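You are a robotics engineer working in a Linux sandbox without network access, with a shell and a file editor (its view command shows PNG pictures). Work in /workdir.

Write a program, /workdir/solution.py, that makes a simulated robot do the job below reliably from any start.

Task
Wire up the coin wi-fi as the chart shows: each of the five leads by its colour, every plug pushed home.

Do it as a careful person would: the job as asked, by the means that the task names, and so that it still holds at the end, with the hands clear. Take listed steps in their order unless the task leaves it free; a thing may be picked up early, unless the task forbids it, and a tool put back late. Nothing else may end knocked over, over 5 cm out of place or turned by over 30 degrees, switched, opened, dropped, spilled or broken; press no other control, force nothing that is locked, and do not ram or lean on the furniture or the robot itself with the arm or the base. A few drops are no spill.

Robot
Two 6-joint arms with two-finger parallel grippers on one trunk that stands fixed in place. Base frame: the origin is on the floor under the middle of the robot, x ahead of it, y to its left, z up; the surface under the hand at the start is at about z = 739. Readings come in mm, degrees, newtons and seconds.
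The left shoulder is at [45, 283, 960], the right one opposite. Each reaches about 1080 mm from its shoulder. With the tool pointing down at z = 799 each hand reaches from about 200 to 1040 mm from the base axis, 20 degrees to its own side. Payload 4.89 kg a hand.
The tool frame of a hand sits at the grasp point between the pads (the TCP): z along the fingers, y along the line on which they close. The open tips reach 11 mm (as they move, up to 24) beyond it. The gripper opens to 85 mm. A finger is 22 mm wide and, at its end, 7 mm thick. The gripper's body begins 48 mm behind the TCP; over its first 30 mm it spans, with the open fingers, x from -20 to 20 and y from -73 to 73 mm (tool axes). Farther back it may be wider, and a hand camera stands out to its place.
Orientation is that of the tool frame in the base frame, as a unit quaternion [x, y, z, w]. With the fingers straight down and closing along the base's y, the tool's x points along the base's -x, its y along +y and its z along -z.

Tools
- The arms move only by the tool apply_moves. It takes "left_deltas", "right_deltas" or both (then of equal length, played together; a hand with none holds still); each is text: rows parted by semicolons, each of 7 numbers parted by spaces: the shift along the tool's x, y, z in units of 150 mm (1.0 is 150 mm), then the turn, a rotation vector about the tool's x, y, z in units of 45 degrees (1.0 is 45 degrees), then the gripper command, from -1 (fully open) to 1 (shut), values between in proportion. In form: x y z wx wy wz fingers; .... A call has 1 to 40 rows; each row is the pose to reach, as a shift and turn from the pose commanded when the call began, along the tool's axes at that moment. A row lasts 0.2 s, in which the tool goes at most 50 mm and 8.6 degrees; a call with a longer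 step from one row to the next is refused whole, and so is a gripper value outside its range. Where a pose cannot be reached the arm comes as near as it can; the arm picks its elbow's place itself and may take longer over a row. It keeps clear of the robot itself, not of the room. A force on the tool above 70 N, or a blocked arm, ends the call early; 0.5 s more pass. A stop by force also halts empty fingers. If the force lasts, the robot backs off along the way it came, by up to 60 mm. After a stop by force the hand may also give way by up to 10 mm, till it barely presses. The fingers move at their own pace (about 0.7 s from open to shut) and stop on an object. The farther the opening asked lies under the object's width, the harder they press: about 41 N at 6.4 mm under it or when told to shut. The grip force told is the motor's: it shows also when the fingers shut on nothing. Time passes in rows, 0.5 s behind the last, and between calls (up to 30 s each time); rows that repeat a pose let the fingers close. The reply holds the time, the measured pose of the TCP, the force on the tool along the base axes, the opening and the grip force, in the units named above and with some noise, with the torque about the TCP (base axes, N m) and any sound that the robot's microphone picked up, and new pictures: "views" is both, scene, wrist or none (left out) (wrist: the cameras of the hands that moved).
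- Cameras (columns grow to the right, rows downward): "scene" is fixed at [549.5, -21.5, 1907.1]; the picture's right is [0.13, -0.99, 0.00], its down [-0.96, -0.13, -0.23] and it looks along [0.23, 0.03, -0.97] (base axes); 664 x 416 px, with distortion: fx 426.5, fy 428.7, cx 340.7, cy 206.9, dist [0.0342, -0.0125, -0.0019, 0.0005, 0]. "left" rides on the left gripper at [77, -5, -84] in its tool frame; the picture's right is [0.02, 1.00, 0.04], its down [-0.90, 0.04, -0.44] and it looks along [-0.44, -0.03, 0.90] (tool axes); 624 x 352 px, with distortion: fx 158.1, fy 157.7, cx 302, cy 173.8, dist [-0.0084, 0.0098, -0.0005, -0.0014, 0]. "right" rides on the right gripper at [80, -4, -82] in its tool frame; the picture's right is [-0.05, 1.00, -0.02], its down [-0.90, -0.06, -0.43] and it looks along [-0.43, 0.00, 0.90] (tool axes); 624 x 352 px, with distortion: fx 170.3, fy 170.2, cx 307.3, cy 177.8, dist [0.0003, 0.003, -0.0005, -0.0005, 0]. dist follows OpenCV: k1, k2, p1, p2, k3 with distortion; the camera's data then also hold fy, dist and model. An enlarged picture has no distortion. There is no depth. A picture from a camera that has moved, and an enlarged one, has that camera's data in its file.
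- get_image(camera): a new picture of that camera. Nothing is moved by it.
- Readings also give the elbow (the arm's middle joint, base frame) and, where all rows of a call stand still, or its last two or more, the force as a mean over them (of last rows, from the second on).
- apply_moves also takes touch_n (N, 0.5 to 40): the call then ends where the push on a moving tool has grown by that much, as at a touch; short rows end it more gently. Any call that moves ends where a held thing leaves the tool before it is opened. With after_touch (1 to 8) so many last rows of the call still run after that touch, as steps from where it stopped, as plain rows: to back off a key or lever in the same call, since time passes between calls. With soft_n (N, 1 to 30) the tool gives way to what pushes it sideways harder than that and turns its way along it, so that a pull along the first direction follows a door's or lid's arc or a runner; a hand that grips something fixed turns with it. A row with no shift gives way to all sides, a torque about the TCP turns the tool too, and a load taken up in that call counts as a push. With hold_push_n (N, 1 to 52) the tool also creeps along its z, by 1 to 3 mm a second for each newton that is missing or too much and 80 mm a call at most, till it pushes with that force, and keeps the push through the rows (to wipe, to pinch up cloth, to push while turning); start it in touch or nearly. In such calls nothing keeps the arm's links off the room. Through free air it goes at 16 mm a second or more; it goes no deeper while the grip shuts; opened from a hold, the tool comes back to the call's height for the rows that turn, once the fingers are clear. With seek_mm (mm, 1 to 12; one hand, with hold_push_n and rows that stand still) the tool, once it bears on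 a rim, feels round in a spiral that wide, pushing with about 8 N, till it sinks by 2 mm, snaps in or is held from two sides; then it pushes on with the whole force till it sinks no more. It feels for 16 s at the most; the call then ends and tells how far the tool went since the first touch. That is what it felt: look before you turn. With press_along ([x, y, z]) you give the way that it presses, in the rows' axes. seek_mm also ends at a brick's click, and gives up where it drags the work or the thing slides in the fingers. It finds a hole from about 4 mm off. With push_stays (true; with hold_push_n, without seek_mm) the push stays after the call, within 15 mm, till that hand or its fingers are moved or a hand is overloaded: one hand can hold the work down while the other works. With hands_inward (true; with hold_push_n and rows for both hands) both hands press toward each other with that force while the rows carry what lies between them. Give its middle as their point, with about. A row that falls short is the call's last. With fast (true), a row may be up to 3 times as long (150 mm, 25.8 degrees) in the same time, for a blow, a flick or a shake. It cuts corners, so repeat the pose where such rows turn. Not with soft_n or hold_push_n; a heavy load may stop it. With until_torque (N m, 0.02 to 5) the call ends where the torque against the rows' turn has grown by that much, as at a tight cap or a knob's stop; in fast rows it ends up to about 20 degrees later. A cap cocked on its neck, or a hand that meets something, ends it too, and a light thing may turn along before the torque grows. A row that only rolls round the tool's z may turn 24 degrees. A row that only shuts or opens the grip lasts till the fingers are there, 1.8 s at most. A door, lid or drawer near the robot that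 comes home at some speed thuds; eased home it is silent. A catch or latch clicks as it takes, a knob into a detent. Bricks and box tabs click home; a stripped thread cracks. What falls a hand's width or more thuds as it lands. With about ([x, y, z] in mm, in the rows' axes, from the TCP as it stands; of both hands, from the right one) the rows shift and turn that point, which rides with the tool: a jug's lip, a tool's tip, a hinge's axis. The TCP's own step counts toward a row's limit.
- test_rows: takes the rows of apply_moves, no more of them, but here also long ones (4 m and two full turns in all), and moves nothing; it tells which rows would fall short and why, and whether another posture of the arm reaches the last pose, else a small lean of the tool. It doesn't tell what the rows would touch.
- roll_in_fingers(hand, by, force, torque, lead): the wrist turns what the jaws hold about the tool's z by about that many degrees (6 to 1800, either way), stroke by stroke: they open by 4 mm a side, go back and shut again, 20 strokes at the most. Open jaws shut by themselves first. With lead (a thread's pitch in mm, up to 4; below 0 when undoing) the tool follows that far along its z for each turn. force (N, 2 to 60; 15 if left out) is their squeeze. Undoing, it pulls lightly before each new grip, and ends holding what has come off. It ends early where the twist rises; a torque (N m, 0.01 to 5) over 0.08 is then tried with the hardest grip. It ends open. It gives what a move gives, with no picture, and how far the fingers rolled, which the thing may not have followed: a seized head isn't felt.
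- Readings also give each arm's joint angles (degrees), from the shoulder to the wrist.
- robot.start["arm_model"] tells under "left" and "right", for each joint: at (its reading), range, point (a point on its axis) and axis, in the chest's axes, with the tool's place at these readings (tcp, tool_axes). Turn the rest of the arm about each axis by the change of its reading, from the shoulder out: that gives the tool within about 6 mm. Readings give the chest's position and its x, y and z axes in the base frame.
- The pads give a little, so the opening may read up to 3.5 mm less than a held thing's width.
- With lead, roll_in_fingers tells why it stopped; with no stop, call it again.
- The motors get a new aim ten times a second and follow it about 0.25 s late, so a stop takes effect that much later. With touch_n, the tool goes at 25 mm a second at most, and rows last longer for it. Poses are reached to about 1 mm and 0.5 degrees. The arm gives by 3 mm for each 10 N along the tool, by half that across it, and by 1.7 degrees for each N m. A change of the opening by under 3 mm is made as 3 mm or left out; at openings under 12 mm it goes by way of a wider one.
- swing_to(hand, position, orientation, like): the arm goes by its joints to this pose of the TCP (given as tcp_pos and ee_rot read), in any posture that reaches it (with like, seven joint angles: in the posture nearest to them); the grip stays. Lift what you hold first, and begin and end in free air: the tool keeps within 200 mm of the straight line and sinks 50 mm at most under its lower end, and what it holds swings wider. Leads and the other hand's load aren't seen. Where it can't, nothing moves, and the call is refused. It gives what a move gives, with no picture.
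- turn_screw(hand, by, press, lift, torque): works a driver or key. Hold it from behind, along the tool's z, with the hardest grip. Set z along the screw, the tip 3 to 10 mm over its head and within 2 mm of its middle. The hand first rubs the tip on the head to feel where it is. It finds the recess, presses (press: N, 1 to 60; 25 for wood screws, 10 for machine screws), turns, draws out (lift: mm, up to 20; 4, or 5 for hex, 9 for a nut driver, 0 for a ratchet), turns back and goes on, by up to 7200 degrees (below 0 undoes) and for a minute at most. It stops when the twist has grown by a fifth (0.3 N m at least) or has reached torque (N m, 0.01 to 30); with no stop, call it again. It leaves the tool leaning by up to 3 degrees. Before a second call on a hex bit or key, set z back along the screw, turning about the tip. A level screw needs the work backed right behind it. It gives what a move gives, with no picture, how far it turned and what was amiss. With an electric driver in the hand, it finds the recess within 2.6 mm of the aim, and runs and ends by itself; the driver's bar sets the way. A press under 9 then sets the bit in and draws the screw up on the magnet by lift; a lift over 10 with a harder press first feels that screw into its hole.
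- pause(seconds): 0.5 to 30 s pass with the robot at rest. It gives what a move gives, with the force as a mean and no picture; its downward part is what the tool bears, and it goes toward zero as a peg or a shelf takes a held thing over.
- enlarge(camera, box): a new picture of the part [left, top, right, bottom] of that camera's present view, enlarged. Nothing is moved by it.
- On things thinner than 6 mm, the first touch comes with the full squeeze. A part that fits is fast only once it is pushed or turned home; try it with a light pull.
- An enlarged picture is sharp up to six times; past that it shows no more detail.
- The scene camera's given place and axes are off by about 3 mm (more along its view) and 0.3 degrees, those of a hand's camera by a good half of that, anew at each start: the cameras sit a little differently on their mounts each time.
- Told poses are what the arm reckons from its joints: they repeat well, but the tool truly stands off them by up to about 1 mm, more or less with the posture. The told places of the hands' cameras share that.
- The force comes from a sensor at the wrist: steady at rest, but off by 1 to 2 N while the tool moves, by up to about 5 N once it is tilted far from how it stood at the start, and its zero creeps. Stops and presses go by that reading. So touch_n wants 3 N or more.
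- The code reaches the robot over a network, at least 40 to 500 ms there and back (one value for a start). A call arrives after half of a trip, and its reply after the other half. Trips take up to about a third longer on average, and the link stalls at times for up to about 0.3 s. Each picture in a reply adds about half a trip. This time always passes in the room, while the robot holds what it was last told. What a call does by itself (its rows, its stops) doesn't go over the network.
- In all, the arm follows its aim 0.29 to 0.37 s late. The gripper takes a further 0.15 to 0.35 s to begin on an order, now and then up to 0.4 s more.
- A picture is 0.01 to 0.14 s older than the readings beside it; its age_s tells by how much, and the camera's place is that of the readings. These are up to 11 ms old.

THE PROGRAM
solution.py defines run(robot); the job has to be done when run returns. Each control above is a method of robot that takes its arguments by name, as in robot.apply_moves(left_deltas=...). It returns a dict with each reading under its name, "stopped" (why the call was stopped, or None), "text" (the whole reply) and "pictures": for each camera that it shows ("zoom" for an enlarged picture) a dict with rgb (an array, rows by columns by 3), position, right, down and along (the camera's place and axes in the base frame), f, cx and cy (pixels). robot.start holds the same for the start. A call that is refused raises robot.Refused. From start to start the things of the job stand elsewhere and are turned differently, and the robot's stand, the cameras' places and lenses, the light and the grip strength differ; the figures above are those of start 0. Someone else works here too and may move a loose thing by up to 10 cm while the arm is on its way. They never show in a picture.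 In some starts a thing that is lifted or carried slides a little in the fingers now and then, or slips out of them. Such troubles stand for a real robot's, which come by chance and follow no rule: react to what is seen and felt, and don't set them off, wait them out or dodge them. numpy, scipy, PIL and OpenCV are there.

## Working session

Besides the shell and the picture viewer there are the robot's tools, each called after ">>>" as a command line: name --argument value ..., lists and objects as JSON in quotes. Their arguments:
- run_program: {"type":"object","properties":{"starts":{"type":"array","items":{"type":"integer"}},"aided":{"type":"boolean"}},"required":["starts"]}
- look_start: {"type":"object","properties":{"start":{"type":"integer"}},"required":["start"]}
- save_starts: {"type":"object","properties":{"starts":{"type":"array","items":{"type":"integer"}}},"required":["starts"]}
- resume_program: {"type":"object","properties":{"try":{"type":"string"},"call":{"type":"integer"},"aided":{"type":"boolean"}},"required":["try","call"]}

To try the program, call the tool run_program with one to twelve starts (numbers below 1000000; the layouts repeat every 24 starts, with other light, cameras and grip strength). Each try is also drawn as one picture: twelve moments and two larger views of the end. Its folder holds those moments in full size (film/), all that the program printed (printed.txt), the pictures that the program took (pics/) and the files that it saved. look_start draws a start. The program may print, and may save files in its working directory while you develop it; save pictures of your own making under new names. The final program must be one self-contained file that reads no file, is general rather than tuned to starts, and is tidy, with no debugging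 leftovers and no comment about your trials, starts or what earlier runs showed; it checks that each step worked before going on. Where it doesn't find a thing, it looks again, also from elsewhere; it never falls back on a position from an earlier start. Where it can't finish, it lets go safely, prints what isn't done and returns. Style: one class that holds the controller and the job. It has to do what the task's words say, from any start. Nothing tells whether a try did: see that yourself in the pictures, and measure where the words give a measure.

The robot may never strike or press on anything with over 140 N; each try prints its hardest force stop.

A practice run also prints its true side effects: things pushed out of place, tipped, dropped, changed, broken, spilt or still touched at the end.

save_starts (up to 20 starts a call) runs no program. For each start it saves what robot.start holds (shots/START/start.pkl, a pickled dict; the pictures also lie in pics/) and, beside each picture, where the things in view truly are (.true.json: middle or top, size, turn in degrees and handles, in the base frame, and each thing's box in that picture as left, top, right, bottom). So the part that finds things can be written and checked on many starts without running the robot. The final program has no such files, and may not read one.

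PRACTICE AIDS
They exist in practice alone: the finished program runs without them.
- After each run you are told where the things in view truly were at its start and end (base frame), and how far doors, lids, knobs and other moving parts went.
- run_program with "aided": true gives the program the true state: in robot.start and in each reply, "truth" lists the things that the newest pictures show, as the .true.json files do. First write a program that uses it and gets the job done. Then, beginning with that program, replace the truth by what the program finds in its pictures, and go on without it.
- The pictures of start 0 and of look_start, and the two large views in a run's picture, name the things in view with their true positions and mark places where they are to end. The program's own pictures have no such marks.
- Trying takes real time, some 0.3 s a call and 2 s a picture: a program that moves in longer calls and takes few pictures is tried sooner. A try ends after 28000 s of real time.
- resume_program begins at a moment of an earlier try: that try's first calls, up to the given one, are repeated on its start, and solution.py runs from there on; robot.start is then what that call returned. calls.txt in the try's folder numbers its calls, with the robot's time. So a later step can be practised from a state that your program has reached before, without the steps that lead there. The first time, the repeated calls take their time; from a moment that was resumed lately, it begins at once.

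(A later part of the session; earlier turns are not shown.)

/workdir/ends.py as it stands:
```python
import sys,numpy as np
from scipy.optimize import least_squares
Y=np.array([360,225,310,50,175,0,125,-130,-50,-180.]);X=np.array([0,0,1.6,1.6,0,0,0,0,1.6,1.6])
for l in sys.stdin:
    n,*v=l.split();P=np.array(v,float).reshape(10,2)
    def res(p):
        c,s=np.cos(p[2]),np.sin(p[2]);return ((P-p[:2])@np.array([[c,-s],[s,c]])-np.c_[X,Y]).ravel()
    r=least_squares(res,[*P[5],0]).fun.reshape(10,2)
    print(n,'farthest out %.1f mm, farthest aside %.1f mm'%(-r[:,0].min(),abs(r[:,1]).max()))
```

>>> run_program --starts '[4032,4033,4034,4035,4036,4037,4038,4039,4040,4041,4042,4043]'

```text
start 4032: the program ran to its end; ended at 766 s after 345 calls; force stops 0; side effects: none; picture: runs/039_start4032/film.png
truly, at the start (base frame, mm): red lead middle [671.0, 235.0, 742.0]; red plug middle [779.0, 286.0, 745.0], turned -77.0 degrees; red plug middle [764.0, 218.0, 745.0], turned -69.0 degrees; yellow lead middle [720.0, 73.0, 742.0]; yellow plug middle [812.0, 86.0, 745.0], turned -95.0 degrees; yellow plug middle [832.0, 50.0, 745.0], turned -86.0 degrees; black lead middle [683.0, -108.0, 745.0]; black plug middle [760.0, -29.0, 745.0], turned -55.0 degrees; black plug middle [776.0, -95.0, 746.0], turned -55.0 degrees; orange lead middle [655.0, -193.0, 744.0]; orange plug middle [765.0, -162.0, 746.0], turned -99.0 degrees; orange plug middle [748.0, -258.0, 745.0], turned -101.0 degrees; green lead middle [665.0, -290.0, 743.0]; green plug middle [776.0, -339.0, 745.0], turned -137.0 degrees; green plug middle [696.0, -392.0, 745.0], turned -129.0 degrees
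truly, at the end (base frame, mm): red lead middle [789.0, 143.0, 762.0]; red plug middle [895.0, 197.0, 784.0], turned -98.0 degrees; red plug middle [876.0, 63.0, 784.0], turned -98.0 degrees; yellow lead middle [795.0, 29.0, 769.0]; yellow plug middle [890.0, 147.0, 784.0], turned -97.0 degrees; yellow plug middle [855.0, -111.0, 784.0], turned -98.0 degrees; black lead middle [771.0, -67.0, 765.0]; black plug middle [870.0, 13.0, 784.0], turned -98.0 degrees; black plug middle [846.0, -160.0, 784.0], turned -98.0 degrees; orange lead middle [769.0, -152.0, 766.0]; orange plug middle [863.0, -36.0, 784.0], turned -97.0 degrees; orange plug middle [828.0, -289.0, 783.0], turned -98.0 degrees; green lead middle [735.0, -256.0, 761.0]; green plug middle [841.0, -210.0, 784.0], turned -98.0 degrees; green plug middle [824.0, -338.0, 784.0], turned -98.0 degrees

start 4033: the program ran to its end; ended at 832 s after 394 calls; force stops 0; side effects: none; picture: runs/039_start4033/film.png
truly, at the start (base frame, mm): red lead middle [594.0, 431.0, 748.0]; red plug middle [700.0, 506.0, 751.0], turned -57.0 degrees; red plug middle [675.0, 402.0, 751.0], turned -51.0 degrees; yellow lead middle [663.0, 267.0, 748.0]; yellow plug middle [769.0, 327.0, 751.0], turned -84.0 degrees; yellow plug middle [763.0, 227.0, 751.0], turned -81.0 degrees; black lead middle [658.0, 87.0, 748.0]; black plug middle [740.0, 102.0, 751.0], turned -116.0 degrees; black plug middle [774.0, 60.0, 751.0], turned -86.0 degrees; orange lead middle [692.0, -60.0, 748.0]; orange plug middle [755.0, 34.0, 751.0], turned -52.0 degrees; orange plug middle [793.0, -33.0, 751.0], turned -62.0 degrees; green lead middle [667.0, -156.0, 749.0]; green plug middle [778.0, -183.0, 751.0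], turned -107.0 degrees; green plug middle [729.0, -239.0, 751.0], turned -118.0 degrees
truly, at the end (base frame, mm): red lead middle [700.0, 329.0, 768.0]; red plug middle [783.0, 406.0, 790.0], turned -78.0 degrees; red plug middle [810.0, 274.0, 790.0], turned -78.0 degrees; yellow lead middle [745.0, 215.0, 773.0]; yellow plug middle [795.0, 358.0, 790.0], turned -77.0 degrees; yellow plug middle [848.0, 103.0, 790.0], turned -79.0 degrees; black lead middle [747.0, 122.0, 767.0]; black plug middle [821.0, 225.0, 789.0], turned -78.0 degrees; black plug middle [856.0, 54.0, 790.0], turned -78.0 degrees; orange lead middle [781.0, 36.0, 772.0]; orange plug middle [831.0, 176.0, 789.0], turned -78.0 degrees; orange plug middle [882.0, -73.0, 790.0], turned -78.0 degrees; green lead middle [785.0, -67.0, 769.0]; green plug middle [868.0, 5.0, 790.0], turned -78.0 degrees; green plug middle [894.0, -122.0, 790.0], turned -78.0 degrees

start 4034: the program ran to its end; ended at 2495 s after 1180 calls; force stops 0; side effects: none; picture: runs/039_start4034/film.png
truly, at the start (base frame, mm): red lead middle [708.0, 379.0, 737.0]; red plug middle [830.0, 404.0, 740.0], turned -99.0 degrees; red plug middle [779.0, 291.0, 740.0], turned -112.0 degrees; yellow lead middle [625.0, 188.0, 737.0]; yellow plug middle [739.0, 220.0, 740.0], turned -106.0 degrees; yellow plug middle [708.0, 95.0, 740.0], turned -117.0 degrees; black lead middle [698.0, 14.0, 737.0]; black plug middle [808.0, 35.0, 740.0], turned -100.0 degrees; black plug middle [791.0, -33.0, 740.0], turned -93.0 degrees; orange lead middle [701.0, -161.0, 737.0]; orange plug middle [791.0, -155.0, 740.0], turned -126.0 degrees; orange plug middle [803.0, -217.0, 740.0], turned -113.0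 degrees; green lead middle [689.0, -259.0, 738.0]; green plug middle [752.0, -166.0, 740.0], turned -68.0 degrees; green plug middle [812.0, -264.0, 740.0], turned -57.0 degrees
truly, at the end (base frame, mm): red lead middle [752.0, 203.0, 757.0]; red plug middle [849.0, 271.0, 779.0], turned -90.0 degrees; red plug middle [850.0, 136.0, 779.0], turned -90.0 degrees; yellow lead middle [773.0, 91.0, 764.0]; yellow plug middle [851.0, 221.0, 779.0], turned -89.0 degrees; yellow plug middle [852.0, -39.0, 779.0], turned -91.0 degrees; black lead middle [758.0, -1.0, 753.0]; black plug middle [850.0, 86.0, 778.0], turned -88.0 degrees; black plug middle [851.0, -89.0, 778.0], turned -91.0 degrees; orange lead middle [785.0, -106.0, 757.0]; orange plug middle [846.0, 35.0, 779.0], turned -87.0 degrees; orange plug middle [851.0, -219.0, 778.0], turned -90.0 degrees; green lead middle [761.0, -190.0, 753.0]; green plug middle [852.0, -139.0, 778.0], turned -89.0 degrees; green plug middle [854.0, -269.0, 779.0], turned -89.0 degrees
Not done: the orange lead is not plugged into the power unit.

start 4035: the program ran to its end; ended at 1072 s after 536 calls; force stops 0; side effects: none; picture: runs/039_start4035/film.png
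truly, at the start (base frame, mm): red lead middle [706.0, 258.0, 739.0]; red plug middle [781.0, 357.0, 742.0], turned -62.0 degrees; red plug middle [818.0, 237.0, 742.0], turned -69.0 degrees; yellow lead middle [728.0, 67.0, 739.0]; yellow plug middle [816.0, 148.0, 742.0], turned -69.0 degrees; yellow plug middle [843.0, 13.0, 742.0], turned -95.0 degrees; black lead middle [741.0, 19.0, 740.0]; black plug middle [841.0, 107.0, 742.0], turned -66.0 degrees; black plug middle [839.0, -33.0, 742.0], turned -82.0 degrees; orange lead middle [710.0, -194.0, 739.0]; orange plug middle [811.0, -155.0, 742.0], turned -104.0 degrees; orange plug middle [802.0, -281.0, 742.0], turned -89.0 degrees; green lead middle [627.0, -179.0, 740.0]; green plug middle [731.0, -154.0, 742.0], turned -99.0 degrees; green plug middle [724.0, -182.0, 742.0], turned -65.0 degrees
truly, at the end (base frame, mm): red lead middle [810.0, 235.0, 760.0]; red plug middle [915.0, 289.0, 781.0], turned -97.0 degrees; red plug middle [899.0, 155.0, 781.0], turned -97.0 degrees; yellow lead middle [819.0, 119.0, 763.0]; yellow plug middle [911.0, 238.0, 781.0], turned -97.0 degrees; yellow plug middle [879.0, -19.0, 781.0], turned -97.0 degrees; black lead middle [789.0, 29.0, 759.0]; black plug middle [892.0, 105.0, 781.0], turned -97.0 degrees; black plug middle [871.0, -69.0, 781.0], turned -97.0 degrees; orange lead middle [799.0, -53.0, 770.0]; orange plug middle [886.0, 55.0, 781.0], turned -97.0 degrees; orange plug middle [855.0, -198.0, 781.0], turned -97.0 degrees; green lead middle [760.0, -173.0, 758.0]; green plug middle [867.0, -119.0, 781.0], turned -96.0 degrees; green plug middle [851.0, -247.0, 781.0], turned -97.0 degrees

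start 4036: the program ran to its end; ended at 1143 s after 482 calls; force stops 0; side effects: none; picture: runs/039_start4036/film.png
truly, at the start (base frame, mm): red lead middle [719.0, 379.0, 737.0]; red plug middle [823.0, 321.0, 740.0], turned -128.0 degrees; red plug middle [740.0, 277.0, 740.0], turned -146.0 degrees; yellow lead middle [677.0, 131.0, 737.0]; yellow plug middle [793.0, 172.0, 740.0], turned -82.0 degrees; yellow plug middle [767.0, 69.0, 740.0], turned -98.0 degrees; black lead middle [679.0, -86.0, 738.0]; black plug middle [729.0, 41.0, 740.0], turned -48.0 degrees; black plug middle [804.0, -136.0, 740.0], turned -87.0 degrees; orange lead middle [690.0, -127.0, 737.0]; orange plug middle [747.0, -34.0, 740.0], turned -84.0 degrees; orange plug middle [823.0, -187.0, 740.0], turned -100.0 degrees; green lead middle [714.0, -262.0, 737.0]; green plug middle [817.0, -264.0, 740.0], turned -123.0 degrees; green plug middle [800.0, -348.0, 740.0], turned -117.0 degrees
truly, at the end (base frame, mm): red lead middle [753.0, 215.0, 756.0]; red plug middle [851.0, 281.0, 779.0], turned -91.0 degrees; red plug middle [850.0, 146.0, 779.0], turned -91.0 degrees; yellow lead middle [774.0, 103.0, 760.0]; yellow plug middle [852.0, 231.0, 779.0], turned -90.0 degrees; yellow plug middle [849.0, -28.0, 779.0], turned -91.0 degrees; black lead middle [755.0, 9.0, 757.0]; black plug middle [849.0, 96.0, 779.0], turned -91.0 degrees; black plug middle [847.0, -79.0, 779.0], turned -91.0 degrees; orange lead middle [769.0, -84.0, 767.0]; orange plug middle [848.0, 46.0, 779.0], turned -91.0 degrees; orange plug middle [845.0, -209.0, 780.0], turned -91.0 degrees; green lead middle [745.0, -190.0, 768.0]; green plug middle [848.0, -129.0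, 779.0], turned -90.0 degrees; green plug middle [846.0, -258.0, 779.0], turned -93.0 degrees

start 4037: the program ran to its end; ended at 871 s after 370 calls; force stops 0; side effects: none; picture: runs/039_start4037/film.png
truly, at the start (base frame, mm): red lead middle [640.0, 87.0, 748.0]; red plug middle [717.0, 84.0, 751.0], turned -157.0 degrees; red plug middle [709.0, -37.0, 751.0], turned -142.0 degrees; yellow lead middle [694.0, -74.0, 750.0]; yellow plug middle [787.0, -50.0, 751.0], turned -120.0 degrees; yellow plug middle [800.0, -148.0, 751.0], turned -106.0 degrees; black lead middle [628.0, -202.0, 749.0]; black plug middle [742.0, -163.0, 751.0], turned -100.0 degrees; black plug middle [715.0, -280.0, 751.0], turned -109.0 degrees; orange lead middle [651.0, -278.0, 751.0]; orange plug middle [770.0, -310.0, 751.0], turned -99.0 degrees; orange plug middle [695.0, -359.0, 751.0], turned -138.0 degrees; green lead middle [626.0, -481.0, 748.0]; green plug middle [706.0, -403.0, 751.0], turned -73.0 degrees; green plug middle [747.0, -521.0, 751.0], turned -98.0 degrees
truly, at the end (base frame, mm): red lead middle [765.0, 34.0, 768.0]; red plug middle [871.0, 89.0, 790.0], turned -99.0 degrees; red plug middle [852.0, -44.0, 790.0], turned -99.0 degrees; yellow lead middle [773.0, -79.0, 770.0]; yellow plug middle [866.0, 39.0, 790.0], turned -98.0 degrees; yellow plug middle [829.0, -218.0, 790.0], turned -99.0 degrees; black lead middle [744.0, -183.0, 769.0]; black plug middle [845.0, -94.0, 789.0], turned -97.0 degrees; black plug middle [820.0, -267.0, 790.0], turned -99.0 degrees; orange lead middle [746.0, -257.0, 768.0]; orange plug middle [837.0, -144.0, 790.0], turned -97.0 degrees; orange plug middle [801.0, -395.0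, 790.0], turned -100.0 degrees; green lead middle [707.0, -369.0, 768.0]; green plug middle [814.0, -317.0, 790.0], turned -98.0 degrees; green plug middle [796.0, -445.0, 790.0], turned -98.0 degrees

start 4038: the program ran to its end; ended at 912 s after 392 calls; force stops 0; side effects: none; picture: runs/039_start4038/film.png
truly, at the start (base frame, mm): red lead middle [598.0, 140.0, 749.0]; red plug middle [712.0, 175.0, 751.0], turned -90.0 degrees; red plug middle [686.0, 115.0, 752.0], turned -70.0 degrees; yellow lead middle [671.0, 87.0, 748.0]; yellow plug middle [760.0, 184.0, 751.0], turned -57.0 degrees; yellow plug middle [770.0, 76.0, 751.0], turned -64.0 degrees; black lead middle [699.0, -18.0, 748.0]; black plug middle [820.0, 26.0, 751.0], turned -85.0 degrees; black plug middle [781.0, -63.0, 751.0], turned -84.0 degrees; orange lead middle [765.0, -213.0, 748.0]; orange plug middle [852.0, -131.0, 751.0], turned -71.0 degrees; orange plug middle [877.0, -277.0, 751.0], turned -101.0 degrees; green lead middle [728.0, -306.0, 748.0]; green plug middle [880.0, -309.0, 751.0], turned -99.0 degrees; green plug middle [749.0, -393.0, 751.0], turned -117.0 degrees
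truly, at the end (base frame, mm): red lead middle [738.0, 145.0, 769.0]; red plug middle [823.0, 225.0, 790.0], turned -81.0 degrees; red plug middle [844.0, 92.0, 791.0], turned -82.0 degrees; yellow lead middle [776.0, 36.0, 775.0]; yellow plug middle [833.0, 175.0, 790.0], turned -80.0 degrees; yellow plug middle [873.0, -81.0, 790.0], turned -82.0 degrees; black lead middle [774.0, -60.0, 766.0]; black plug middle [852.0, 42.0, 790.0], turned -81.0 degrees; black plug middle [879.0, -131.0, 790.0], turned -81.0 degrees; orange lead middle [803.0, -141.0, 775.0]; orange plug middle [860.0, -8.0, 789.0], turned -81.0 degrees; orange plug middle [900.0, -259.0, 790.0], turned -83.0 degrees; green lead middle [802.0, -262.0, 769.0]; green plug middle [889.0, -180.0, 790.0], turned -81.0 degrees; green plug middle [910.0, -309.0, 790.0], turned -81.0 degrees

start 4039: the program ran to its end; ended at 811 s after 394 calls; force stops 0; side effects: none; picture: runs/039_start4039/film.png
truly, at the start (base frame, mm): red lead middle [703.0, 225.0, 739.0]; red plug middle [727.0, 319.0, 742.0], turned -55.0 degrees; red plug middle [828.0, 266.0, 742.0], turned -54.0 degrees; yellow lead middle [750.0, -45.0, 739.0]; yellow plug middle [806.0, 8.0, 742.0], turned -80.0 degrees; yellow plug middle [862.0, 3.0, 742.0], turned -39.0 degrees; black lead middle [652.0, -179.0, 741.0]; black plug middle [704.0, -98.0, 743.0], turned -58.0 degrees; black plug middle [749.0, -120.0, 743.0], turned -43.0 degrees; orange lead middle [730.0, -201.0, 740.0]; orange plug middle [841.0, -180.0, 742.0], turned -100.0 degrees; orange plug middle [821.0, -232.0, 742.0], turned -79.0 degrees; green lead middle [719.0, -291.0, 739.0]; green plug middle [825.0, -204.0,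 742.0], turned -69.0 degrees; green plug middle [810.0, -328.0, 742.0], turned -63.0 degrees
truly, at the end (base frame, mm): red lead middle [774.0, 149.0, 760.0]; red plug middle [872.0, 215.0, 781.0], turned -91.0 degrees; red plug middle [870.0, 80.0, 781.0], turned -91.0 degrees; yellow lead middle [795.0, 38.0, 764.0]; yellow plug middle [873.0, 165.0, 781.0], turned -90.0 degrees; yellow plug middle [870.0, -95.0, 781.0], turned -91.0 degrees; black lead middle [775.0, -58.0, 759.0]; black plug middle [870.0, 30.0, 781.0], turned -91.0 degrees; black plug middle [867.0, -145.0, 781.0], turned -91.0 degrees; orange lead middle [788.0, -147.0, 767.0]; orange plug middle [869.0, -20.0, 781.0], turned -91.0 degrees; orange plug middle [865.0, -275.0, 781.0], turned -92.0 degrees; green lead middle [768.0, -257.0, 761.0]; green plug middle [868.0, -195.0, 781.0], turned -91.0 degrees; green plug middle [866.0, -325.0, 781.0], turned -90.0 degrees

start 4040: the program ran to its end; ended at 894 s after 415 calls; force stops 0; side effects: none; picture: runs/039_start4040/film.png
truly, at the start (base frame, mm): red lead middle [758.0, 151.0, 736.0]; red plug middle [836.0, 205.0, 739.0], turned -102.0 degrees; red plug middle [878.0, 121.0, 739.0], turned -81.0 degrees; yellow lead middle [715.0, 34.0, 736.0]; yellow plug middle [813.0, 26.0, 739.0], turned -153.0 degrees; yellow plug middle [753.0, -102.0, 739.0], turned -152.0 degrees; black lead middle [623.0, -210.0, 738.0]; black plug middle [735.0, -167.0, 739.0], turned -114.0 degrees; black plug middle [705.0, -302.0, 740.0], turned -107.0 degrees; orange lead middle [684.0, -276.0, 736.0]; orange plug middle [796.0, -270.0, 739.0], turned -92.0 degrees; orange plug middle [768.0, -328.0, 739.0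], turned -88.0 degrees; green lead middle [549.0, -408.0, 736.0]; green plug middle [651.0, -363.0, 739.0], turned -84.0 degrees; green plug middle [655.0, -461.0, 739.0], turned -93.0 degrees
truly, at the end (base frame, mm): red lead middle [790.0, 12.0, 757.0]; red plug middle [900.0, 61.0, 778.0], turned -102.0 degrees; red plug middle [873.0, -71.0, 778.0], turned -102.0 degrees; yellow lead middle [788.0, -101.0, 764.0]; yellow plug middle [892.0, 11.0, 778.0], turned -102.0 degrees; yellow plug middle [838.0, -243.0, 778.0], turned -102.0 degrees; black lead middle [753.0, -190.0, 757.0]; black plug middle [862.0, -120.0, 778.0], turned -102.0 degrees; black plug middle [826.0, -292.0, 778.0], turned -101.0 degrees; orange lead middle [754.0, -279.0, 754.0]; orange plug middle [852.0, -169.0, 778.0], turned -101.0 degrees; orange plug middle [800.0, -418.0, 778.0], turned -103.0 degrees; green lead middle [708.0, -382.0, 756.0]; green plug middle [818.0, -341.0, 778.0], turned -102.0 degrees; green plug middle [791.0, -468.0, 778.0], turned -102.0 degrees

start 4041: the program ran to its end; ended at 1098 s after 461 calls; force stops 0; side effects: none; picture: runs/039_start4041/film.png
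truly, at the start (base frame, mm): red lead middle [685.0, 225.0, 751.0]; red plug middle [752.0, 329.0, 754.0], turned -65.0 degrees; red plug middle [806.0, 189.0, 754.0], turned -67.0 degrees; yellow lead middle [715.0, 35.0, 753.0]; yellow plug middle [799.0, 115.0, 755.0], turned -70.0 degrees; yellow plug middle [829.0, 19.0, 754.0], turned -74.0 degrees; black lead middle [741.0, 49.0, 752.0]; black plug middle [858.0, 60.0, 754.0], turned -110.0 degrees; black plug middle [814.0, -38.0, 754.0], turned -111.0 degrees; orange lead middle [738.0, -73.0, 754.0]; orange plug middle [860.0, -33.0, 755.0], turned -101.0 degrees; orange plug middle [796.0, -193.0, 754.0], turned -129.0 degrees; green lead middle [628.0, -206.0, 751.0]; green plug middle [746.0, -211.0, 754.0], turned -121.0 degrees; green plug middle [671.0, -329.0, 754.0], turned -140.0 degrees
truly, at the end (base frame, mm): red lead middle [820.0, 224.0, 770.0]; red plug middle [927.0, 270.0, 793.0], turned -100.0 degrees; red plug middle [903.0, 137.0, 793.0], turned -100.0 degrees; yellow lead middle [825.0, 99.0, 778.0]; yellow plug middle [920.0, 220.0, 793.0], turned -99.0 degrees; yellow plug middle [875.0, -35.0, 793.0], turned -100.0 degrees; black lead middle [789.0, 18.0, 771.0]; black plug middle [895.0, 88.0, 793.0], turned -100.0 degrees; black plug middle [864.0, -84.0, 793.0], turned -100.0 degrees; orange lead middle [789.0, -74.0, 773.0]; orange plug middle [886.0, 39.0, 793.0], turned -100.0 degrees; orange plug middle [842.0, -212.0, 793.0], turned -100.0 degrees; green lead middle [750.0, -176.0, 772.0]; green plug middle [857.0, -134.0, 793.0], turned -100.0 degrees; green plug middle [835.0, -262.0, 793.0], turned -100.0 degrees

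start 4042: the program ran to its end; ended at 926 s after 458 calls; force stops 0; side effects: none; picture: runs/039_start4042/film.png
truly, at the start (base frame, mm): red lead middle [705.0, 168.0, 751.0]; red plug middle [748.0, 243.0, 751.0], turned -62.0 degrees; red plug middle [802.0, 236.0, 751.0], turned -34.0 degrees; yellow lead middle [696.0, 119.0, 752.0]; yellow plug middle [837.0, 134.0, 751.0], turned -90.0 degrees; yellow plug middle [737.0, 48.0, 753.0], turned -100.0 degrees; black lead middle [698.0, 39.0, 749.0]; black plug middle [795.0, 91.0, 751.0], turned -78.0 degrees; black plug middle [804.0, 4.0, 751.0], turned -84.0 degrees; orange lead middle [683.0, -107.0, 749.0]; orange plug middle [781.0, -86.0, 751.0], turned -108.0 degrees; orange plug middle [785.0, -152.0, 751.0], turned -106.0 degrees; green lead middle [611.0, -152.0, 750.0]; green plug middle [729.0, -99.0, 751.0], turned -86.0 degrees; green plug middle [696.0, -199.0, 751.0], turned -72.0 degrees
truly, at the end (base frame, mm): red lead middle [768.0, 234.0, 767.0]; red plug middle [868.0, 297.0, 790.0], turned -92.0 degrees; red plug middle [863.0, 162.0, 790.0], turned -92.0 degrees; yellow lead middle [792.0, 112.0, 778.0]; yellow plug middle [868.0, 247.0, 790.0], turned -92.0 degrees; yellow plug middle [858.0, -13.0, 790.0], turned -94.0 degrees; black lead middle [780.0, 55.0, 770.0]; black plug middle [861.0, 112.0, 790.0], turned -93.0 degrees; black plug middle [854.0, -63.0, 790.0], turned -93.0 degrees; orange lead middle [778.0, -64.0, 770.0]; orange plug middle [859.0, 62.0, 790.0], turned -91.0 degrees; orange plug middle [849.0, -192.0, 790.0], turned -94.0 degrees; green lead middle [756.0, -167.0, 769.0]; green plug middle [854.0, -113.0, 790.0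], turned -92.0 degrees; green plug middle [849.0, -243.0, 790.0], turned -92.0 degrees

start 4043: the program ran to its end; ended at 889 s after 427 calls; force stops 0; side effects: none; picture: runs/039_start4043/film.png
truly, at the start (base frame, mm): red lead middle [717.0, 276.0, 733.0]; red plug middle [813.0, 337.0, 736.0], turned -84.0 degrees; red plug middle [815.0, 263.0, 736.0], turned -51.0 degrees; yellow lead middle [713.0, 74.0, 733.0]; yellow plug middle [794.0, 130.0, 736.0], turned -91.0 degrees; yellow plug middle [837.0, 52.0, 736.0], turned -80.0 degrees; black lead middle [743.0, -57.0, 733.0]; black plug middle [822.0, 26.0, 736.0], turned -76.0 degrees; black plug middle [864.0, -106.0, 736.0], turned -90.0 degrees; orange lead middle [726.0, -172.0, 733.0]; orange plug middle [843.0, -181.0, 736.0], turned -128.0 degrees; orange plug middle [792.0, -248.0, 736.0], turned -104.0 degrees; green lead middle [690.0, -162.0, 734.0]; green plug middle [812.0, -185.0, 736.0], turned -136.0 degrees; green plug middle [675.0, -305.0, 736.0], turned -167.0 degrees
truly, at the end (base frame, mm): red lead middle [765.0, 190.0, 754.0]; red plug middle [859.0, 258.0, 775.0], turned -87.0 degrees; red plug middle [866.0, 124.0, 775.0], turned -87.0 degrees; yellow lead middle [791.0, 76.0, 759.0]; yellow plug middle [863.0, 208.0, 775.0], turned -87.0 degrees; yellow plug middle [876.0, -51.0, 775.0], turned -88.0 degrees; black lead middle [780.0, -20.0, 752.0]; black plug middle [868.0, 74.0, 774.0], turned -87.0 degrees; black plug middle [877.0, -101.0, 775.0], turned -87.0 degrees; orange lead middle [798.0, -110.0, 761.0]; orange plug middle [870.0, 24.0, 775.0], turned -87.0 degrees; orange plug middle [883.0, -230.0, 775.0], turned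 -88.0 degrees; green lead middle [784.0, -218.0, 755.0]; green plug middle [881.0, -151.0, 775.0], turned -87.0 degrees; green plug middle [887.0, -280.0, 775.0], turned -88.0 degrees
```

```bash
cd /workdir && python ends.py <<E
4032 895 197 876 63 890 147 855 -111 870 13 846 -160 863 -36 828 -289 841 -210 824 -338
4033 783 406 810 274 795 358 848 103 821 225 856 54 831 176 882 -73 868 5 894 -122
4034 849 271 850 136 851 221 852 -39 850 86 851 -89 846 35 851 -219 852 -139 854 -269
4035 915 289 899 155 911 238 879 -19 892 105 871 -69 886 55 855 -198 867 -119 851 -247
4036 851 281 850 146 852 231 849 -28 849 96 847 -79 848 46 845 -209 848 -129 846 -258
4037 871 89 852 -44 866 39 829 -218 845 -94 820 -267 837 -144 801 -395 814 -317 796 -445
4038 823 225 844 92 833 175 873 -81 852 42 879 -131 860 -8 900 -259 889 -180 910 -309
4039 872 215 870 80 873 165 870 -95 870 30 867 -145 869 -20 865 -275 868 -195 866 -325
4040 900 61 873 -71 892 11 838 -243 862 -120 826 -292 852 -169 800 -418 818 -341 791 -468
4041 927 270 903 137 920 220 875 -35 895 88 864 -84 886 39 842 -212 857 -134 835 -262
4042 868 297 863 162 868 247 858 -13 861 112 854 -63 859 62 849 -192 854 -113 849 -243
4043 859 258 866 124 863 208 876 -51 868 74 877 -101 870 24 883 -230 881 -151 887 -280
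E
ls runs/039_start4034; cat runs/039_start4034/printed.txt; wc -l runs/039_start4034/calls.txt; ls runs/039_start4034/pics | wc -l
```

```text
4032 farthest out 0.6 mm, farthest aside 0.6 mm
4033 farthest out 0.5 mm, farthest aside 0.6 mm
4034 farthest out 3.8 mm, farthest aside 0.9 mm
4035 farthest out 0.5 mm, farthest aside 0.7 mm
4036 farthest out 0.3 mm, farthest aside 0.8 mm
4037 farthest out 0.6 mm, farthest aside 0.7 mm
4038 farthest out 0.6 mm, farthest aside 0.7 mm
4039 farthest out 0.3 mm, farthest aside 0.0 mm
4040 farthest out 0.4 mm, farthest aside 0.8 mm
4041 farthest out 0.4 mm, farthest aside 0.6 mm
4042 farthest out 0.2 mm, farthest aside 0.7 mm
4043 farthest out 0.6 mm, farthest aside 0.8 mm
calls.txt
film
film.png
pics
printed.txt
solution.py
Not done: the orange lead is not plugged into the power unit.
1180 runs/039_start4034/calls.txt
538
```

View /workdir/runs/039_start4034/film.png

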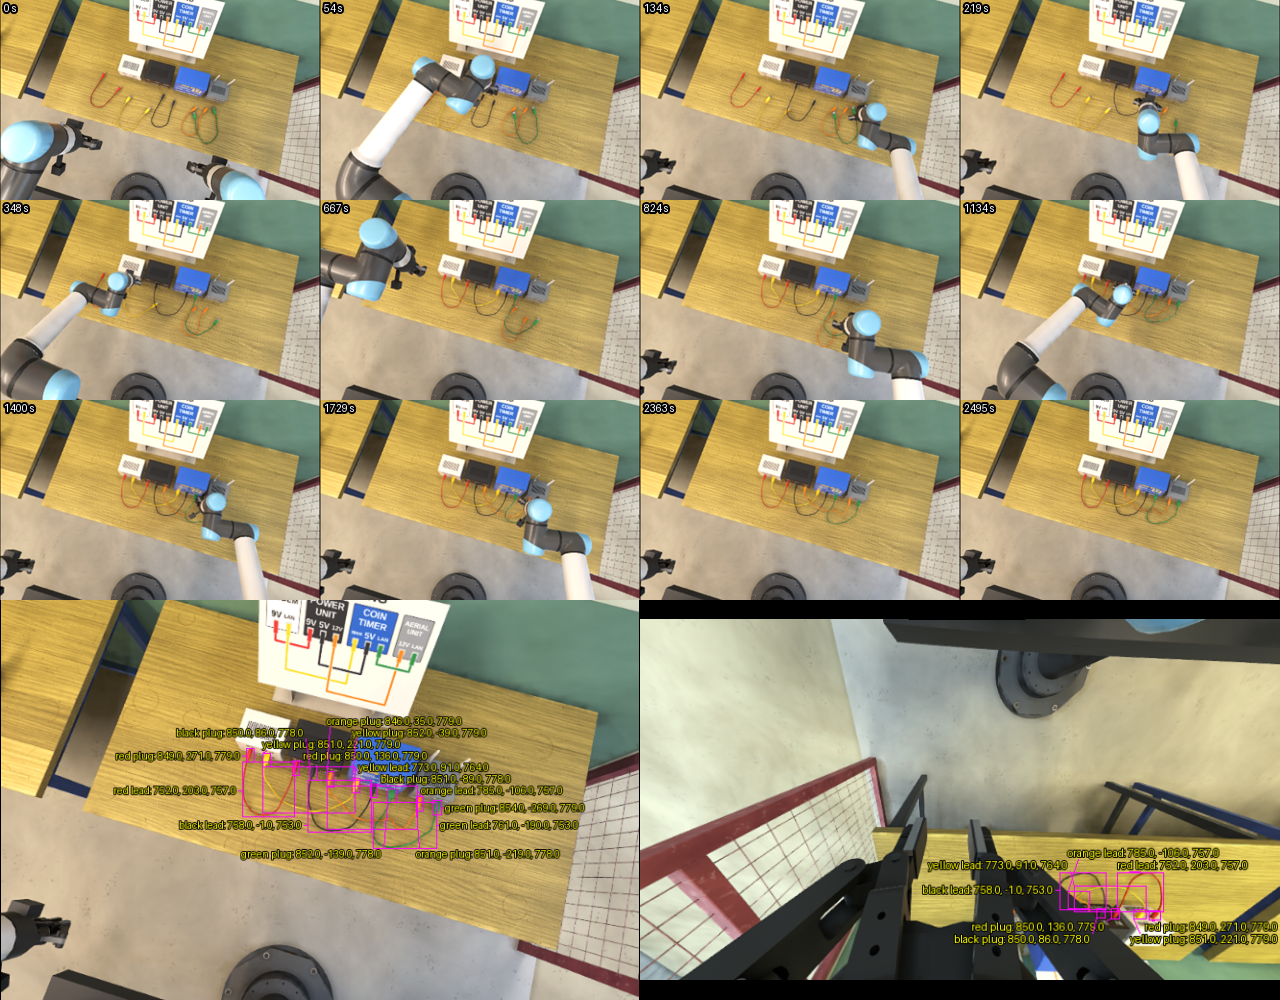

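```bash
cd /workdir && wc -l job.py vis.py && sed -n 1,420p job.py
```

```text
  725 job.py
  471 vis.py
 1196 total
# Points on the fronts, tops and sides of the units.
WALLS = np.concatenate([
    part.reshape(-1, 3) for y0, y1, depth, height in UNITS.values() for part in (
        grid([0], np.linspace(y0, y1, 24), np.linspace(0, height, 18)),
        grid(np.linspace(0, depth, 14), np.linspace(y0, y1, 24), [height]),
        grid(np.linspace(0, depth, 14), [y0, y1], np.linspace(0, height, 18)))])


def tool_axes(yaw=0.0, tilt=0.0):
    """Fingers down, closing across the direction yaw, their tips swung that way by tilt."""
    return turn(yaw, tilt) @ np.diag([-1.0, 1.0, -1.0])


def spare_reach(hand, position, axes):
    """How much farther (mm) the arm could stretch than this pose in the base frame asks."""
    wrist = position - 242 * axes[:, 2] - [60, 420 * SIDE[hand], 960]
    heading = np.arctan2(wrist[1], wrist[0]) + SIDE[hand] * np.arcsin(min(133 / np.hypot(*wrist[:2]), 1))
    along, across, _ = turn(np.degrees(heading)).T
    link = np.cross(axes[:, 2], across)
    rest = wrist - 100 * link / np.linalg.norm(link)
    return 817 - np.hypot(rest @ along, rest[2])


def clearance(position, axes, opening, points):
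    """About the least distance from the gripper, with its camera, to any of the points."""
    x, y, z = ((points - position) @ axes).T
    levels = [-98, -82, -80, -70, -45, -22, -15, 17, 20]
    half = opening / 2
    wide = np.interp(z, levels, [40, 40, 64 + half / 7, 64 + half / 7, 44 + half / 1.6, 32 + half,
                                 14 + half, 14 + half, 7 + half])
    thick = np.interp(z, levels, [38, 20, 20, 19, 15, 14, 11, 11, 11])
    return min(np.max([abs(x) - thick, abs(y) - wide, z - FINGER], 0).min(),
               np.max([abs(x + 42) - 11, abs(y) - 18, abs(z + 101) - 20], 0).min(),
               np.max([abs(x - 70) - 30, abs(y) - 24, abs(z + 100) - 21], 0).min())


def grasp_pose(point, yaw, tilt):
    """The tool pose whose fingers stand on the top, with the middle of their ends over the point."""
    axes = tool_axes(yaw, tilt)
    return np.r_[point[:2], 11 * np.sin(np.radians(abs(tilt)))] - FINGER * axes[:, 2], axes


def body_point(plug):
    """Where the fingers take a plug so that they stay clear of the unit when it is home."""
    return plug.place - 16 * turn(plug.yaw)[:, 0]


def clutter(plan, layer, point, yaw, along, across):
    """Area (mm2) that a layer covers in two strips, one on each side of a line through the point."""
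    side = np.arange(*across, 1.0)
    return read_plan(plan, layer, grid(np.arange(*along, 1.0), np.r_[side, -side], [0])[:, :, 0]
                     @ turn(yaw).T + point).sum()


def in_the_way(plan, plug, opening):
    """For each colour, the area of that lead that lies over the plug or where the fingers go."""
    kind = KIND[plug.colour]
    areas = []
    for colour, layer in zip(COLOURS, plan.leads):
        area = clutter(plan, layer, plug.place, plug.yaw, (-30, -3), (kind.width / 2 + 3, opening / 2 + 9))
        if colour != plug.colour:
            end = -2 if colour == "black" else kind.nose
            area += clutter(plan, layer, plug.place, plug.yaw, (-kind.length, end), (0.5, kind.width / 2 + 2))
        areas.append(area)
    return np.array(areas)


def gap_shown(view, socket):
    """How far from its unit a view from above shows the body of the socket's plug to end; 30 if it shows none."""
    sleeves = grid(np.arange(-42, -32), socket + np.arange(-5, 6), [SOCKET_Z])[:, :, 0]
    shown = sample(view.leads[COLOURS.index(SOCKETS[socket])], project(view, sleeves)).mean(0)
    if shown.max() < 0.4:
        return 30.0
    ridge = grid(np.arange(-20, 4, 0.25), shown @ sleeves[0, :, 1] / shown.sum() + np.arange(-1.5, 2), [SOCKET_Z + 6])
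    colour = np.log(sample(view.rgb.astype(np.float32), project(view, ridge[:, :, 0])).mean(1) + 12)
    change = np.linalg.norm(colour[6:] - colour[:-6], axis=1)
    return -ridge[3 + np.argmax(change > min(0.35, 0.9 * change.max())), 0, 0, 0]


def cord_between(first, second):
    """Points along a cord between two plugs, each given as (front, yaw), as seen from above."""
    backs = [-turn(yaw)[:2, 0] for _, yaw in (first, second)]
    ends = [np.asarray(front)[:2] + 39 * back for (front, _), back in zip((first, second), backs)]
    t = np.linspace(0, 1, 40)[:, None]
    for handle in range(20, 260, 10):
        curve = (ends[0] * (1 - t) ** 2 * (1 + 2 * t) + ends[1] * t ** 2 * (3 - 2 * t)
                 + 3 * handle * t * (1 - t) * (backs[0] * (1 - t) + backs[1] * t))
        if np.linalg.norm(np.diff(curve, axis=0), axis=1).sum() > CORD - 15:
            break
    return curve


def hindrance(plug, cord, sockets):
    """From 0 to 1, how far a plugged lead would keep the fingers from a loose plug."""
    line = plug.place[:2] + np.outer(np.arange(-45, 11, 5), turn(plug.yaw)[:2, 0])
    gap = np.linalg.norm(line[:, None] - cord, axis=2).min()
    room = clearance(*grasp_pose(body_point(plug), plug.yaw, 22), 28, np.concatenate([seated(y) for y in sockets]))
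    return max(ramp(gap, 40, 15), ramp(room, 12, 0))


def next_plug(plan, plugs, plugged):
    """The first of the order of plugs in which the leads get least in each other's way."""
    count = len(plugs)
    mates = {colour: [k for k in range(count) if plugs[k].colour == colour] for colour in COLOURS}
    costs = {}
    for lead, (colour, own) in enumerate(mates.items()):
        loose = [ramp(in_the_way(plan, plug, 26)[lead], 10, 40) for plug in plugs]
        for mask in range(1 << len(own)):
            done = [k for n, k in enumerate(own) if mask >> n & 1]
            sockets = [y for y in CHART[colour] if y in plugged] + [plugs[k].socket for k in done]
            left = [plugs[k] for k in own if k not in done]
            ends = [((0, y), 0) for y in sockets] + [(plug.place, plug.yaw) for plug in left]
            cost = np.zeros(count)
            if sockets and len(ends) == 2:
                cord = cord_between(*ends)
                cost += [hindrance(plug, cord if plug.colour != colour else cord[:20], sockets) for plug in plugs]
            cost += np.multiply(loose, 0.5 if not done else 0.25 if left else 0.0)
            if not sockets and len(own) == 2:
                for k, other in (own, own[::-1]):
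                    outward = np.sign(plugs[k].socket - plugs[other].socket)
                    span = (plugs[k].socket - plugs[other].place[1]) * outward
                    cost[k] += ramp(span, 30, -30) + 0.7 * ramp(span, 220, 330)
            costs[colour, sum(1 << k for k in done)] = cost
    masks = {colour: sum(1 << k for k in own) for colour, own in mates.items()}
    best = {(1 << count) - 1: (0.0, None)}
    for done in range((1 << count) - 2, -1, -1):
        cost = np.minimum(sum(costs[colour, done & mask] for colour, mask in masks.items()), 1.5)
        early = 1 + 0.03 * (count - bin(done).count("1"))
        best[done] = min((best[done | 1 << k][0] + early * (cost[k] + plugs[k].doubt)
                          + (early - 1) * -plugs[k].place[0] / 300, k) for k in range(count) if not done >> k & 1)
    return plugs[best[0][1]]


class Wiring:
    """Drives the two arms and wires the units."""

    def __init__(self, robot):
        self.robot = robot
        self.state = dict(robot.start)
        self.aim = {hand: self.measured(hand) for hand in SIDE}
        self.opening = {hand: 85.0 for hand in SIDE}
        self.cameras = {hand: make_view(robot.start["pictures"][hand], *self.aim[hand]) for hand in SIDE}
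        self.frames = {name: (np.zeros(3), np.eye(3)) for name in ("left", "right", "scene")}
        self.parked = set()
        self.snapped = False
        self.tints = None
        self.plan = None
        self.plugged = {}
        self.setbacks = []
        self.missed = []
        self.tows = dict.fromkeys(COLOURS, 0)

    # Moving

    def measured(self, hand):
        """The tool's pose in the base frame."""
        return (np.array(self.state[hand + "_tcp_pos"], float),
                Rotation.from_quat(self.state[hand + "_ee_rot"]).as_matrix())

    def pose(self, hand):
        origin, frame = self.frames[hand]
        position, axes = self.measured(hand)
        return (position - origin) @ frame, frame.T @ axes

    def in_base(self, hand, position, axes):
        origin, frame = self.frames[hand]
        return origin + frame @ position, frame @ axes

    def reach(self, hand, position, axes):
        return spare_reach(hand, *self.in_base(hand, position, axes))

    def force(self, hand):
        return np.array(self.state[hand + "_ft_force"], float) @ self.frames[hand][1]

    def play(self, hand, rows, **options):
        fingers = 1 - 2 * self.opening[hand] / 85
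        text = "; ".join(" ".join(f"{value:.5f}" for value in (*row, fingers)) for row in rows)
        reply = self.robot.apply_moves(**{hand + "_deltas": text}, **options)
        self.state = {**self.state, "heard": "", **reply}
        self.snapped = (self.snapped or "snap" in str(self.state["heard"])) and "pop" not in str(self.state["heard"])
        if reply["stopped"]:
            self.aim[hand] = self.measured(hand)
        return not reply["stopped"]

    def drive(self, hand, position, axes, step=40.0, rest=0, **options):
        """Moves the tool straight to a pose in the base frame; tells whether it got there unstopped."""
        start, start_axes = self.aim[hand]
        shift = (position - start) @ start_axes
        spin = Rotation.from_matrix(start_axes.T @ axes).as_rotvec(degrees=True)
        count = int(min(40 - rest, 1 + max(np.linalg.norm(shift) / step, np.linalg.norm(spin) / 7)))
        shares = np.minimum(np.arange(1, count + rest + 1) / count, 1)
        self.aim[hand] = position, axes
        self.parked.discard(hand)
        if not self.play(hand, np.outer(shares, np.r_[shift / 150, spin / 45]), **options):
            return False
        if np.linalg.norm(shift) < 8 or np.linalg.norm(self.force(hand)) > 5:
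            return True
        now, now_axes = self.measured(hand)
        arrived = np.linalg.norm(now - position) < 8
        share = 0.5 if arrived else 1.0
        lag = Rotation.from_matrix(axes.T @ now_axes).as_rotvec()
        self.aim[hand] = position + share * (now - position), axes @ Rotation.from_rotvec(share * lag).as_matrix()
        return arrived

    def go(self, hand, position, axes, **options):
        return self.drive(hand, *self.in_base(hand, position, axes), **options)

    def shift(self, hand, by, **options):
        position, axes = self.aim[hand]
        return self.drive(hand, position + self.frames[hand][1] @ by, axes, **options)

    def grip(self, hand, opening):
        self.opening[hand] = opening
        self.play(hand, np.zeros((1, 6)))
        return self.state[hand + "_grip_width"]

    def withdraw(self, hand):
        """Draws the empty fingers back along their length till they are above the leads. A cord that catches
        on them is slackened first."""
        for _ in range(8):
            position, axes = self.pose(hand)
            if position[2] > 160 or self.go(hand, position - axes[:, 2] * (185 - position[2]), axes, step=5, touch_n=4):
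                return
            slack = 15 * AHEAD * (clearance(position, axes, 40, WALLS) > 25) - UP * min(12, max(position[2] - 45, 0))
            self.shift(hand, slack, step=3, touch_n=6)

    def park(self, hand):
        if hand not in self.parked:
            self.withdraw(hand)
            self.drive(hand, np.array([350.0, 450 * SIDE[hand], 1050]), tool_axes())
            self.parked.add(hand)

    def touch_down(self, hand, position, axes):
        """Lowers the fingers along their length onto the top; tells how far above the pose they touched."""
        down = axes[:, 2] / -axes[2, 2]
        self.go(hand, position - 9 * down, axes, step=5, touch_n=5)
        if not self.state["stopped"]:
            self.go(hand, position + 7 * down, axes, step=1.2, touch_n=3)
        return self.pose(hand)[0][2] - position[2]

    # Looking

    def zoom(self, name, point, scale):
        """An enlarged view round a point, with about that many mm to a pixel."""
        if name == "scene":
            camera = make_view(self.robot.start["pictures"]["scene"], *self.frames[name])
        else:
            position, axes = self.pose(name)
            mount = self.cameras[name]
            camera = Record(**{**vars(mount), "eye": position + axes @ mount.eye, "axes": axes @ mount.axes})
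        size = np.array(camera.rgb.shape[1::-1])
        half = size / 2 * np.clip(scale * camera.f[0] / ((point - camera.eye) @ camera.axes[:, 2]), 1 / 6, 1)
        middle = np.clip(project(camera, point), half, size - half)
        reply = self.robot.enlarge(camera=name, box=[int(round(edge)) for edge in (*middle - half, *middle + half)])
        view = make_view(reply["pictures"]["zoom"], *self.frames[name])
        if name != "scene":
            view.rows = int(project(view, view.eye + axes @ [-60, 0, 100])[1])
        return view

    def look_at(self, hand, point, distance, slant, scale, off_axis):
        """Brings the hand's camera to see the point at that slant from the vertical; None if out of reach."""
        for more, nearer in ((0, 1.0), (0, 0.85), (8, 0.85), (16, 0.85), (24, 0.85)):
            axes = tool_axes(0, slant + more - off_axis)
            eye = point - distance * nearer * tool_axes(0, slant + more)[:, 2]
            position = eye - axes @ self.cameras[hand].eye
            if self.reach(hand, position, axes) > 12 and clearance(position, axes, 85, WALLS) > 20:
                self.park(OTHER[hand])
                self.go(hand, position, axes, rest=2)
                return self.zoom(hand, point, scale)
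        return None

    def overviews(self):
        """Pictures that should show the whole row: the scene camera's, then each hand's."""
        yield self.robot.get_image(camera="scene")["pictures"]["scene"]
        for hand, side in SIDE.items():
            self.parked.discard(hand)
            self.drive(hand, np.array([560.0, 150 * side - 50, 1200]), tool_axes(0, 15), rest=2)
            picture = self.robot.get_image(camera=hand)["pictures"][hand]
            self.park(hand)
            yield picture

    def locate_row(self):
        for picture in self.overviews():
            pose, score = find_row(make_view(picture), ROUGH_TOP_Z)
            if score > 0.4:
                self.frames = dict.fromkeys(self.frames, (np.r_[pose[:2], ROUGH_TOP_Z], turn(pose[2])))
                if self.measure_sockets(pose[2]):
                    return True
        return False

    def measure_sockets(self, yaw):
        """Fits the row's frame to the sockets, for each hand as its own camera sees them."""
        origin, axes = self.frames["scene"]
        views = []
        for hand, side in SIDE.items():
            spots = [np.array([0, y, SOCKET_Z]) for y in (335, 175, 0, -155)[::side][:3]]
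            views.append(list(filter(None, [self.look_at(hand, spot, 240, 55, 0.4, off_axis=26) for spot in spots])))
            self.park(hand)
        fit = fit_sockets(views)
        if fit is None:
            return False
        for name, shift in (*zip(SIDE, fit.shifts), ("scene", fit.shifts.mean(0))):
            self.frames[name] = origin + axes @ shift, turn(yaw + fit.yaw)
        return True

    def hand_for(self, point):
        """The hand that is out already if it reaches well over the point, else the one that reaches best."""
        return max(SIDE, key=lambda hand: min(self.reach(hand, point + 380 * UP - 50 * AHEAD, tool_axes()), 60)
                   + 15 * (hand not in self.parked))

    def top_views(self, viewpoint):
        """Views that together show the top in front of the row, from one of three viewpoints."""
        if viewpoint == 1:
            for hand in SIDE:
                self.park(hand)
            return [self.zoom("scene", np.array([-120.0, y, 0]), 0.8) for y in (-260, -40, 180, 420)]
        places, slant = ((-190, 100, 390), 8) if viewpoint == 0 else ((-300, -50, 220, 480), 28)
        spots = [np.array([-125.0, y, 0]) for y in places][::1 if "left" in self.parked else -1]
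        return [self.look_at(self.hand_for(spot), spot, 470, slant, 0.95, off_axis=8) for spot in spots]

    def ends_in(self, colour):
        return sum(socket in self.plugged for socket in CHART[colour])

    def loose_plugs(self, plan):
        """For each colour, what looks like a loose plug in the plan."""
        plugs = {colour: find_plugs(plan, colour) if self.ends_in(colour) < 2 else [] for colour in COLOURS}
        mark_noses(plan, sum(plugs.values(), []))
        return plugs

    def survey(self, viewpoint):
        """The loose plugs, each with the socket that it is to go into."""
        views = [read_colours(view, self.plugged) for view in self.top_views(viewpoint) if view]
        if self.tints is None and views:
            self.tints = learn_tints(views)
        self.plan = plan_of([segment(view, self.tints) for view in views], -300, 90, *TOP[2:], 1.5)
        loose, plugs = self.loose_plugs(self.plan), []
        for colour, sockets in CHART.items():
            free = sorted(set(sockets) - set(self.plugged))
            found = sorted(loose[colour], key=lambda plug: 0.06 * self.failures(plug) - plug.score)[:len(free)]
            if len(found) == 2:
                left = sum(turn(plug.yaw)[:, 1] for plug in found) + [0, 0.3, 0]
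                found.sort(key=lambda plug: plug.place @ left)
            elif found:
                free.sort(key=lambda y: abs(y - found[0].place[1]))
            for plug, socket in zip(found, free):
                plug.socket = socket
                plug.doubt = (2 * max(self.failures(plug) - 1, 0) + 5 * (len(found) < len(free))
                              + 10 * ramp(plug.score, 0.55, 0.3))
                plugs.append(plug)
        return plugs

    def failures(self, plug):
        return sum(colour == plug.colour and np.linalg.norm(place - plug.place) < 25 for colour, place in self.setbacks)

    def look_closely(self, hand, plug):
        """The plug as the hand's camera finds it, and the plan round it; (None, None) if it isn't there."""
        middle = plug.place - 80 * turn(np.clip(plug.yaw, -75, 75))[:, 0]
        view = self.look_at(hand, middle, 330, 6, 0.72, off_axis=8)
        if view is None:
            return None, None
        segment(read_colours(view, self.plugged), self.tints)
        x, y = plug.place[:2]
        plan = plan_of([view], x - 220, x + 110, y - 220, y + 220, 1.0)
        found = [each for each in self.loose_plugs(plan)[plug.colour] if np.linalg.norm(each.place - plug.place) < 40]
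        if not found:
            return None, None
        fit = fit_lying(view, max(found, key=lambda each: each.score - np.linalg.norm(each.place - plug.place) / 100))
        fit.socket = plug.socket
        return fit, plan

    # Handling

    def obstacles(self):
        return np.concatenate([WALLS] + [seated(y) for y in self.plugged])

    def home_pose(self, socket, held):
        """The tool pose with the held plug home."""
        axes = tool_axes(0, held.tilt)
        return np.array([0, socket, SOCKET_Z]) - axes @ held.front, axes

    def plug_grasp(self, hand, plug):
        """The most upright grasp that can also bring the plug home, or None. The gripper leans away from the
        units, most of all from the tall timer."""
        for tilt in range(25 if unit_of(plug.socket) == "timer" else 18, 36, 4):
            position, axes = grasp_pose(body_point(plug), plug.yaw, tilt)
            home = self.home_pose(plug.socket, Record(front=(plug.place - position) @ axes, tilt=tilt))
            spare = min(self.reach(hand, position, axes), self.reach(hand, *home))
            if spare > 20 and abs(plug.yaw) < 160 and clearance(position, axes, 28, self.obstacles()) > 3:
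                return Record(spare=spare, position=position, axes=axes, tilt=tilt)
        return None

    def pinch(self, hand, position, axes, opening):
        """Sets the fingers on the top and shuts them; gives their gap, or None if they met something else."""
        self.opening[hand] = opening
        self.go(hand, position - 130 * axes[:, 2], axes)
        self.go(hand, position - 70 * axes[:, 2], axes, step=20)
        if self.touch_down(hand, position, axes) > 5:
            return None
        self.shift(hand, 0.8 * UP)
        return self.grip(hand, 0)

    def let_go(self, hand):
        self.grip(hand, min(self.state[hand + "_grip_width"] + 12, 85))
        self.withdraw(hand)

    def leave_lying(self, hand):
        """Lets go on the top. The fingers open wide just above it, so that nothing rides up wedged between them."""
        self.grip(hand, min(self.state[hand + "_grip_width"] + 12, 35))
        self.shift(hand, 12 * UP, step=3, touch_n=5)
        if clearance(*self.pose(hand), 50, self.obstacles()) > 2:
            self.grip(hand, 50)
            self.opening[hand] = 32
        self.withdraw(hand)

    def loops(self, plan):
        """The layer of the leads that are plugged in at both ends, through which the fingers must not sweep."""
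        return plan.leads[[self.ends_in(colour) == 2 for colour in COLOURS]].sum(0)

    def free_spot(self, plug, fingers, behind, near):
        """A clear place for a plug that the fingers hold this far behind its front, within its cord's length."""
```

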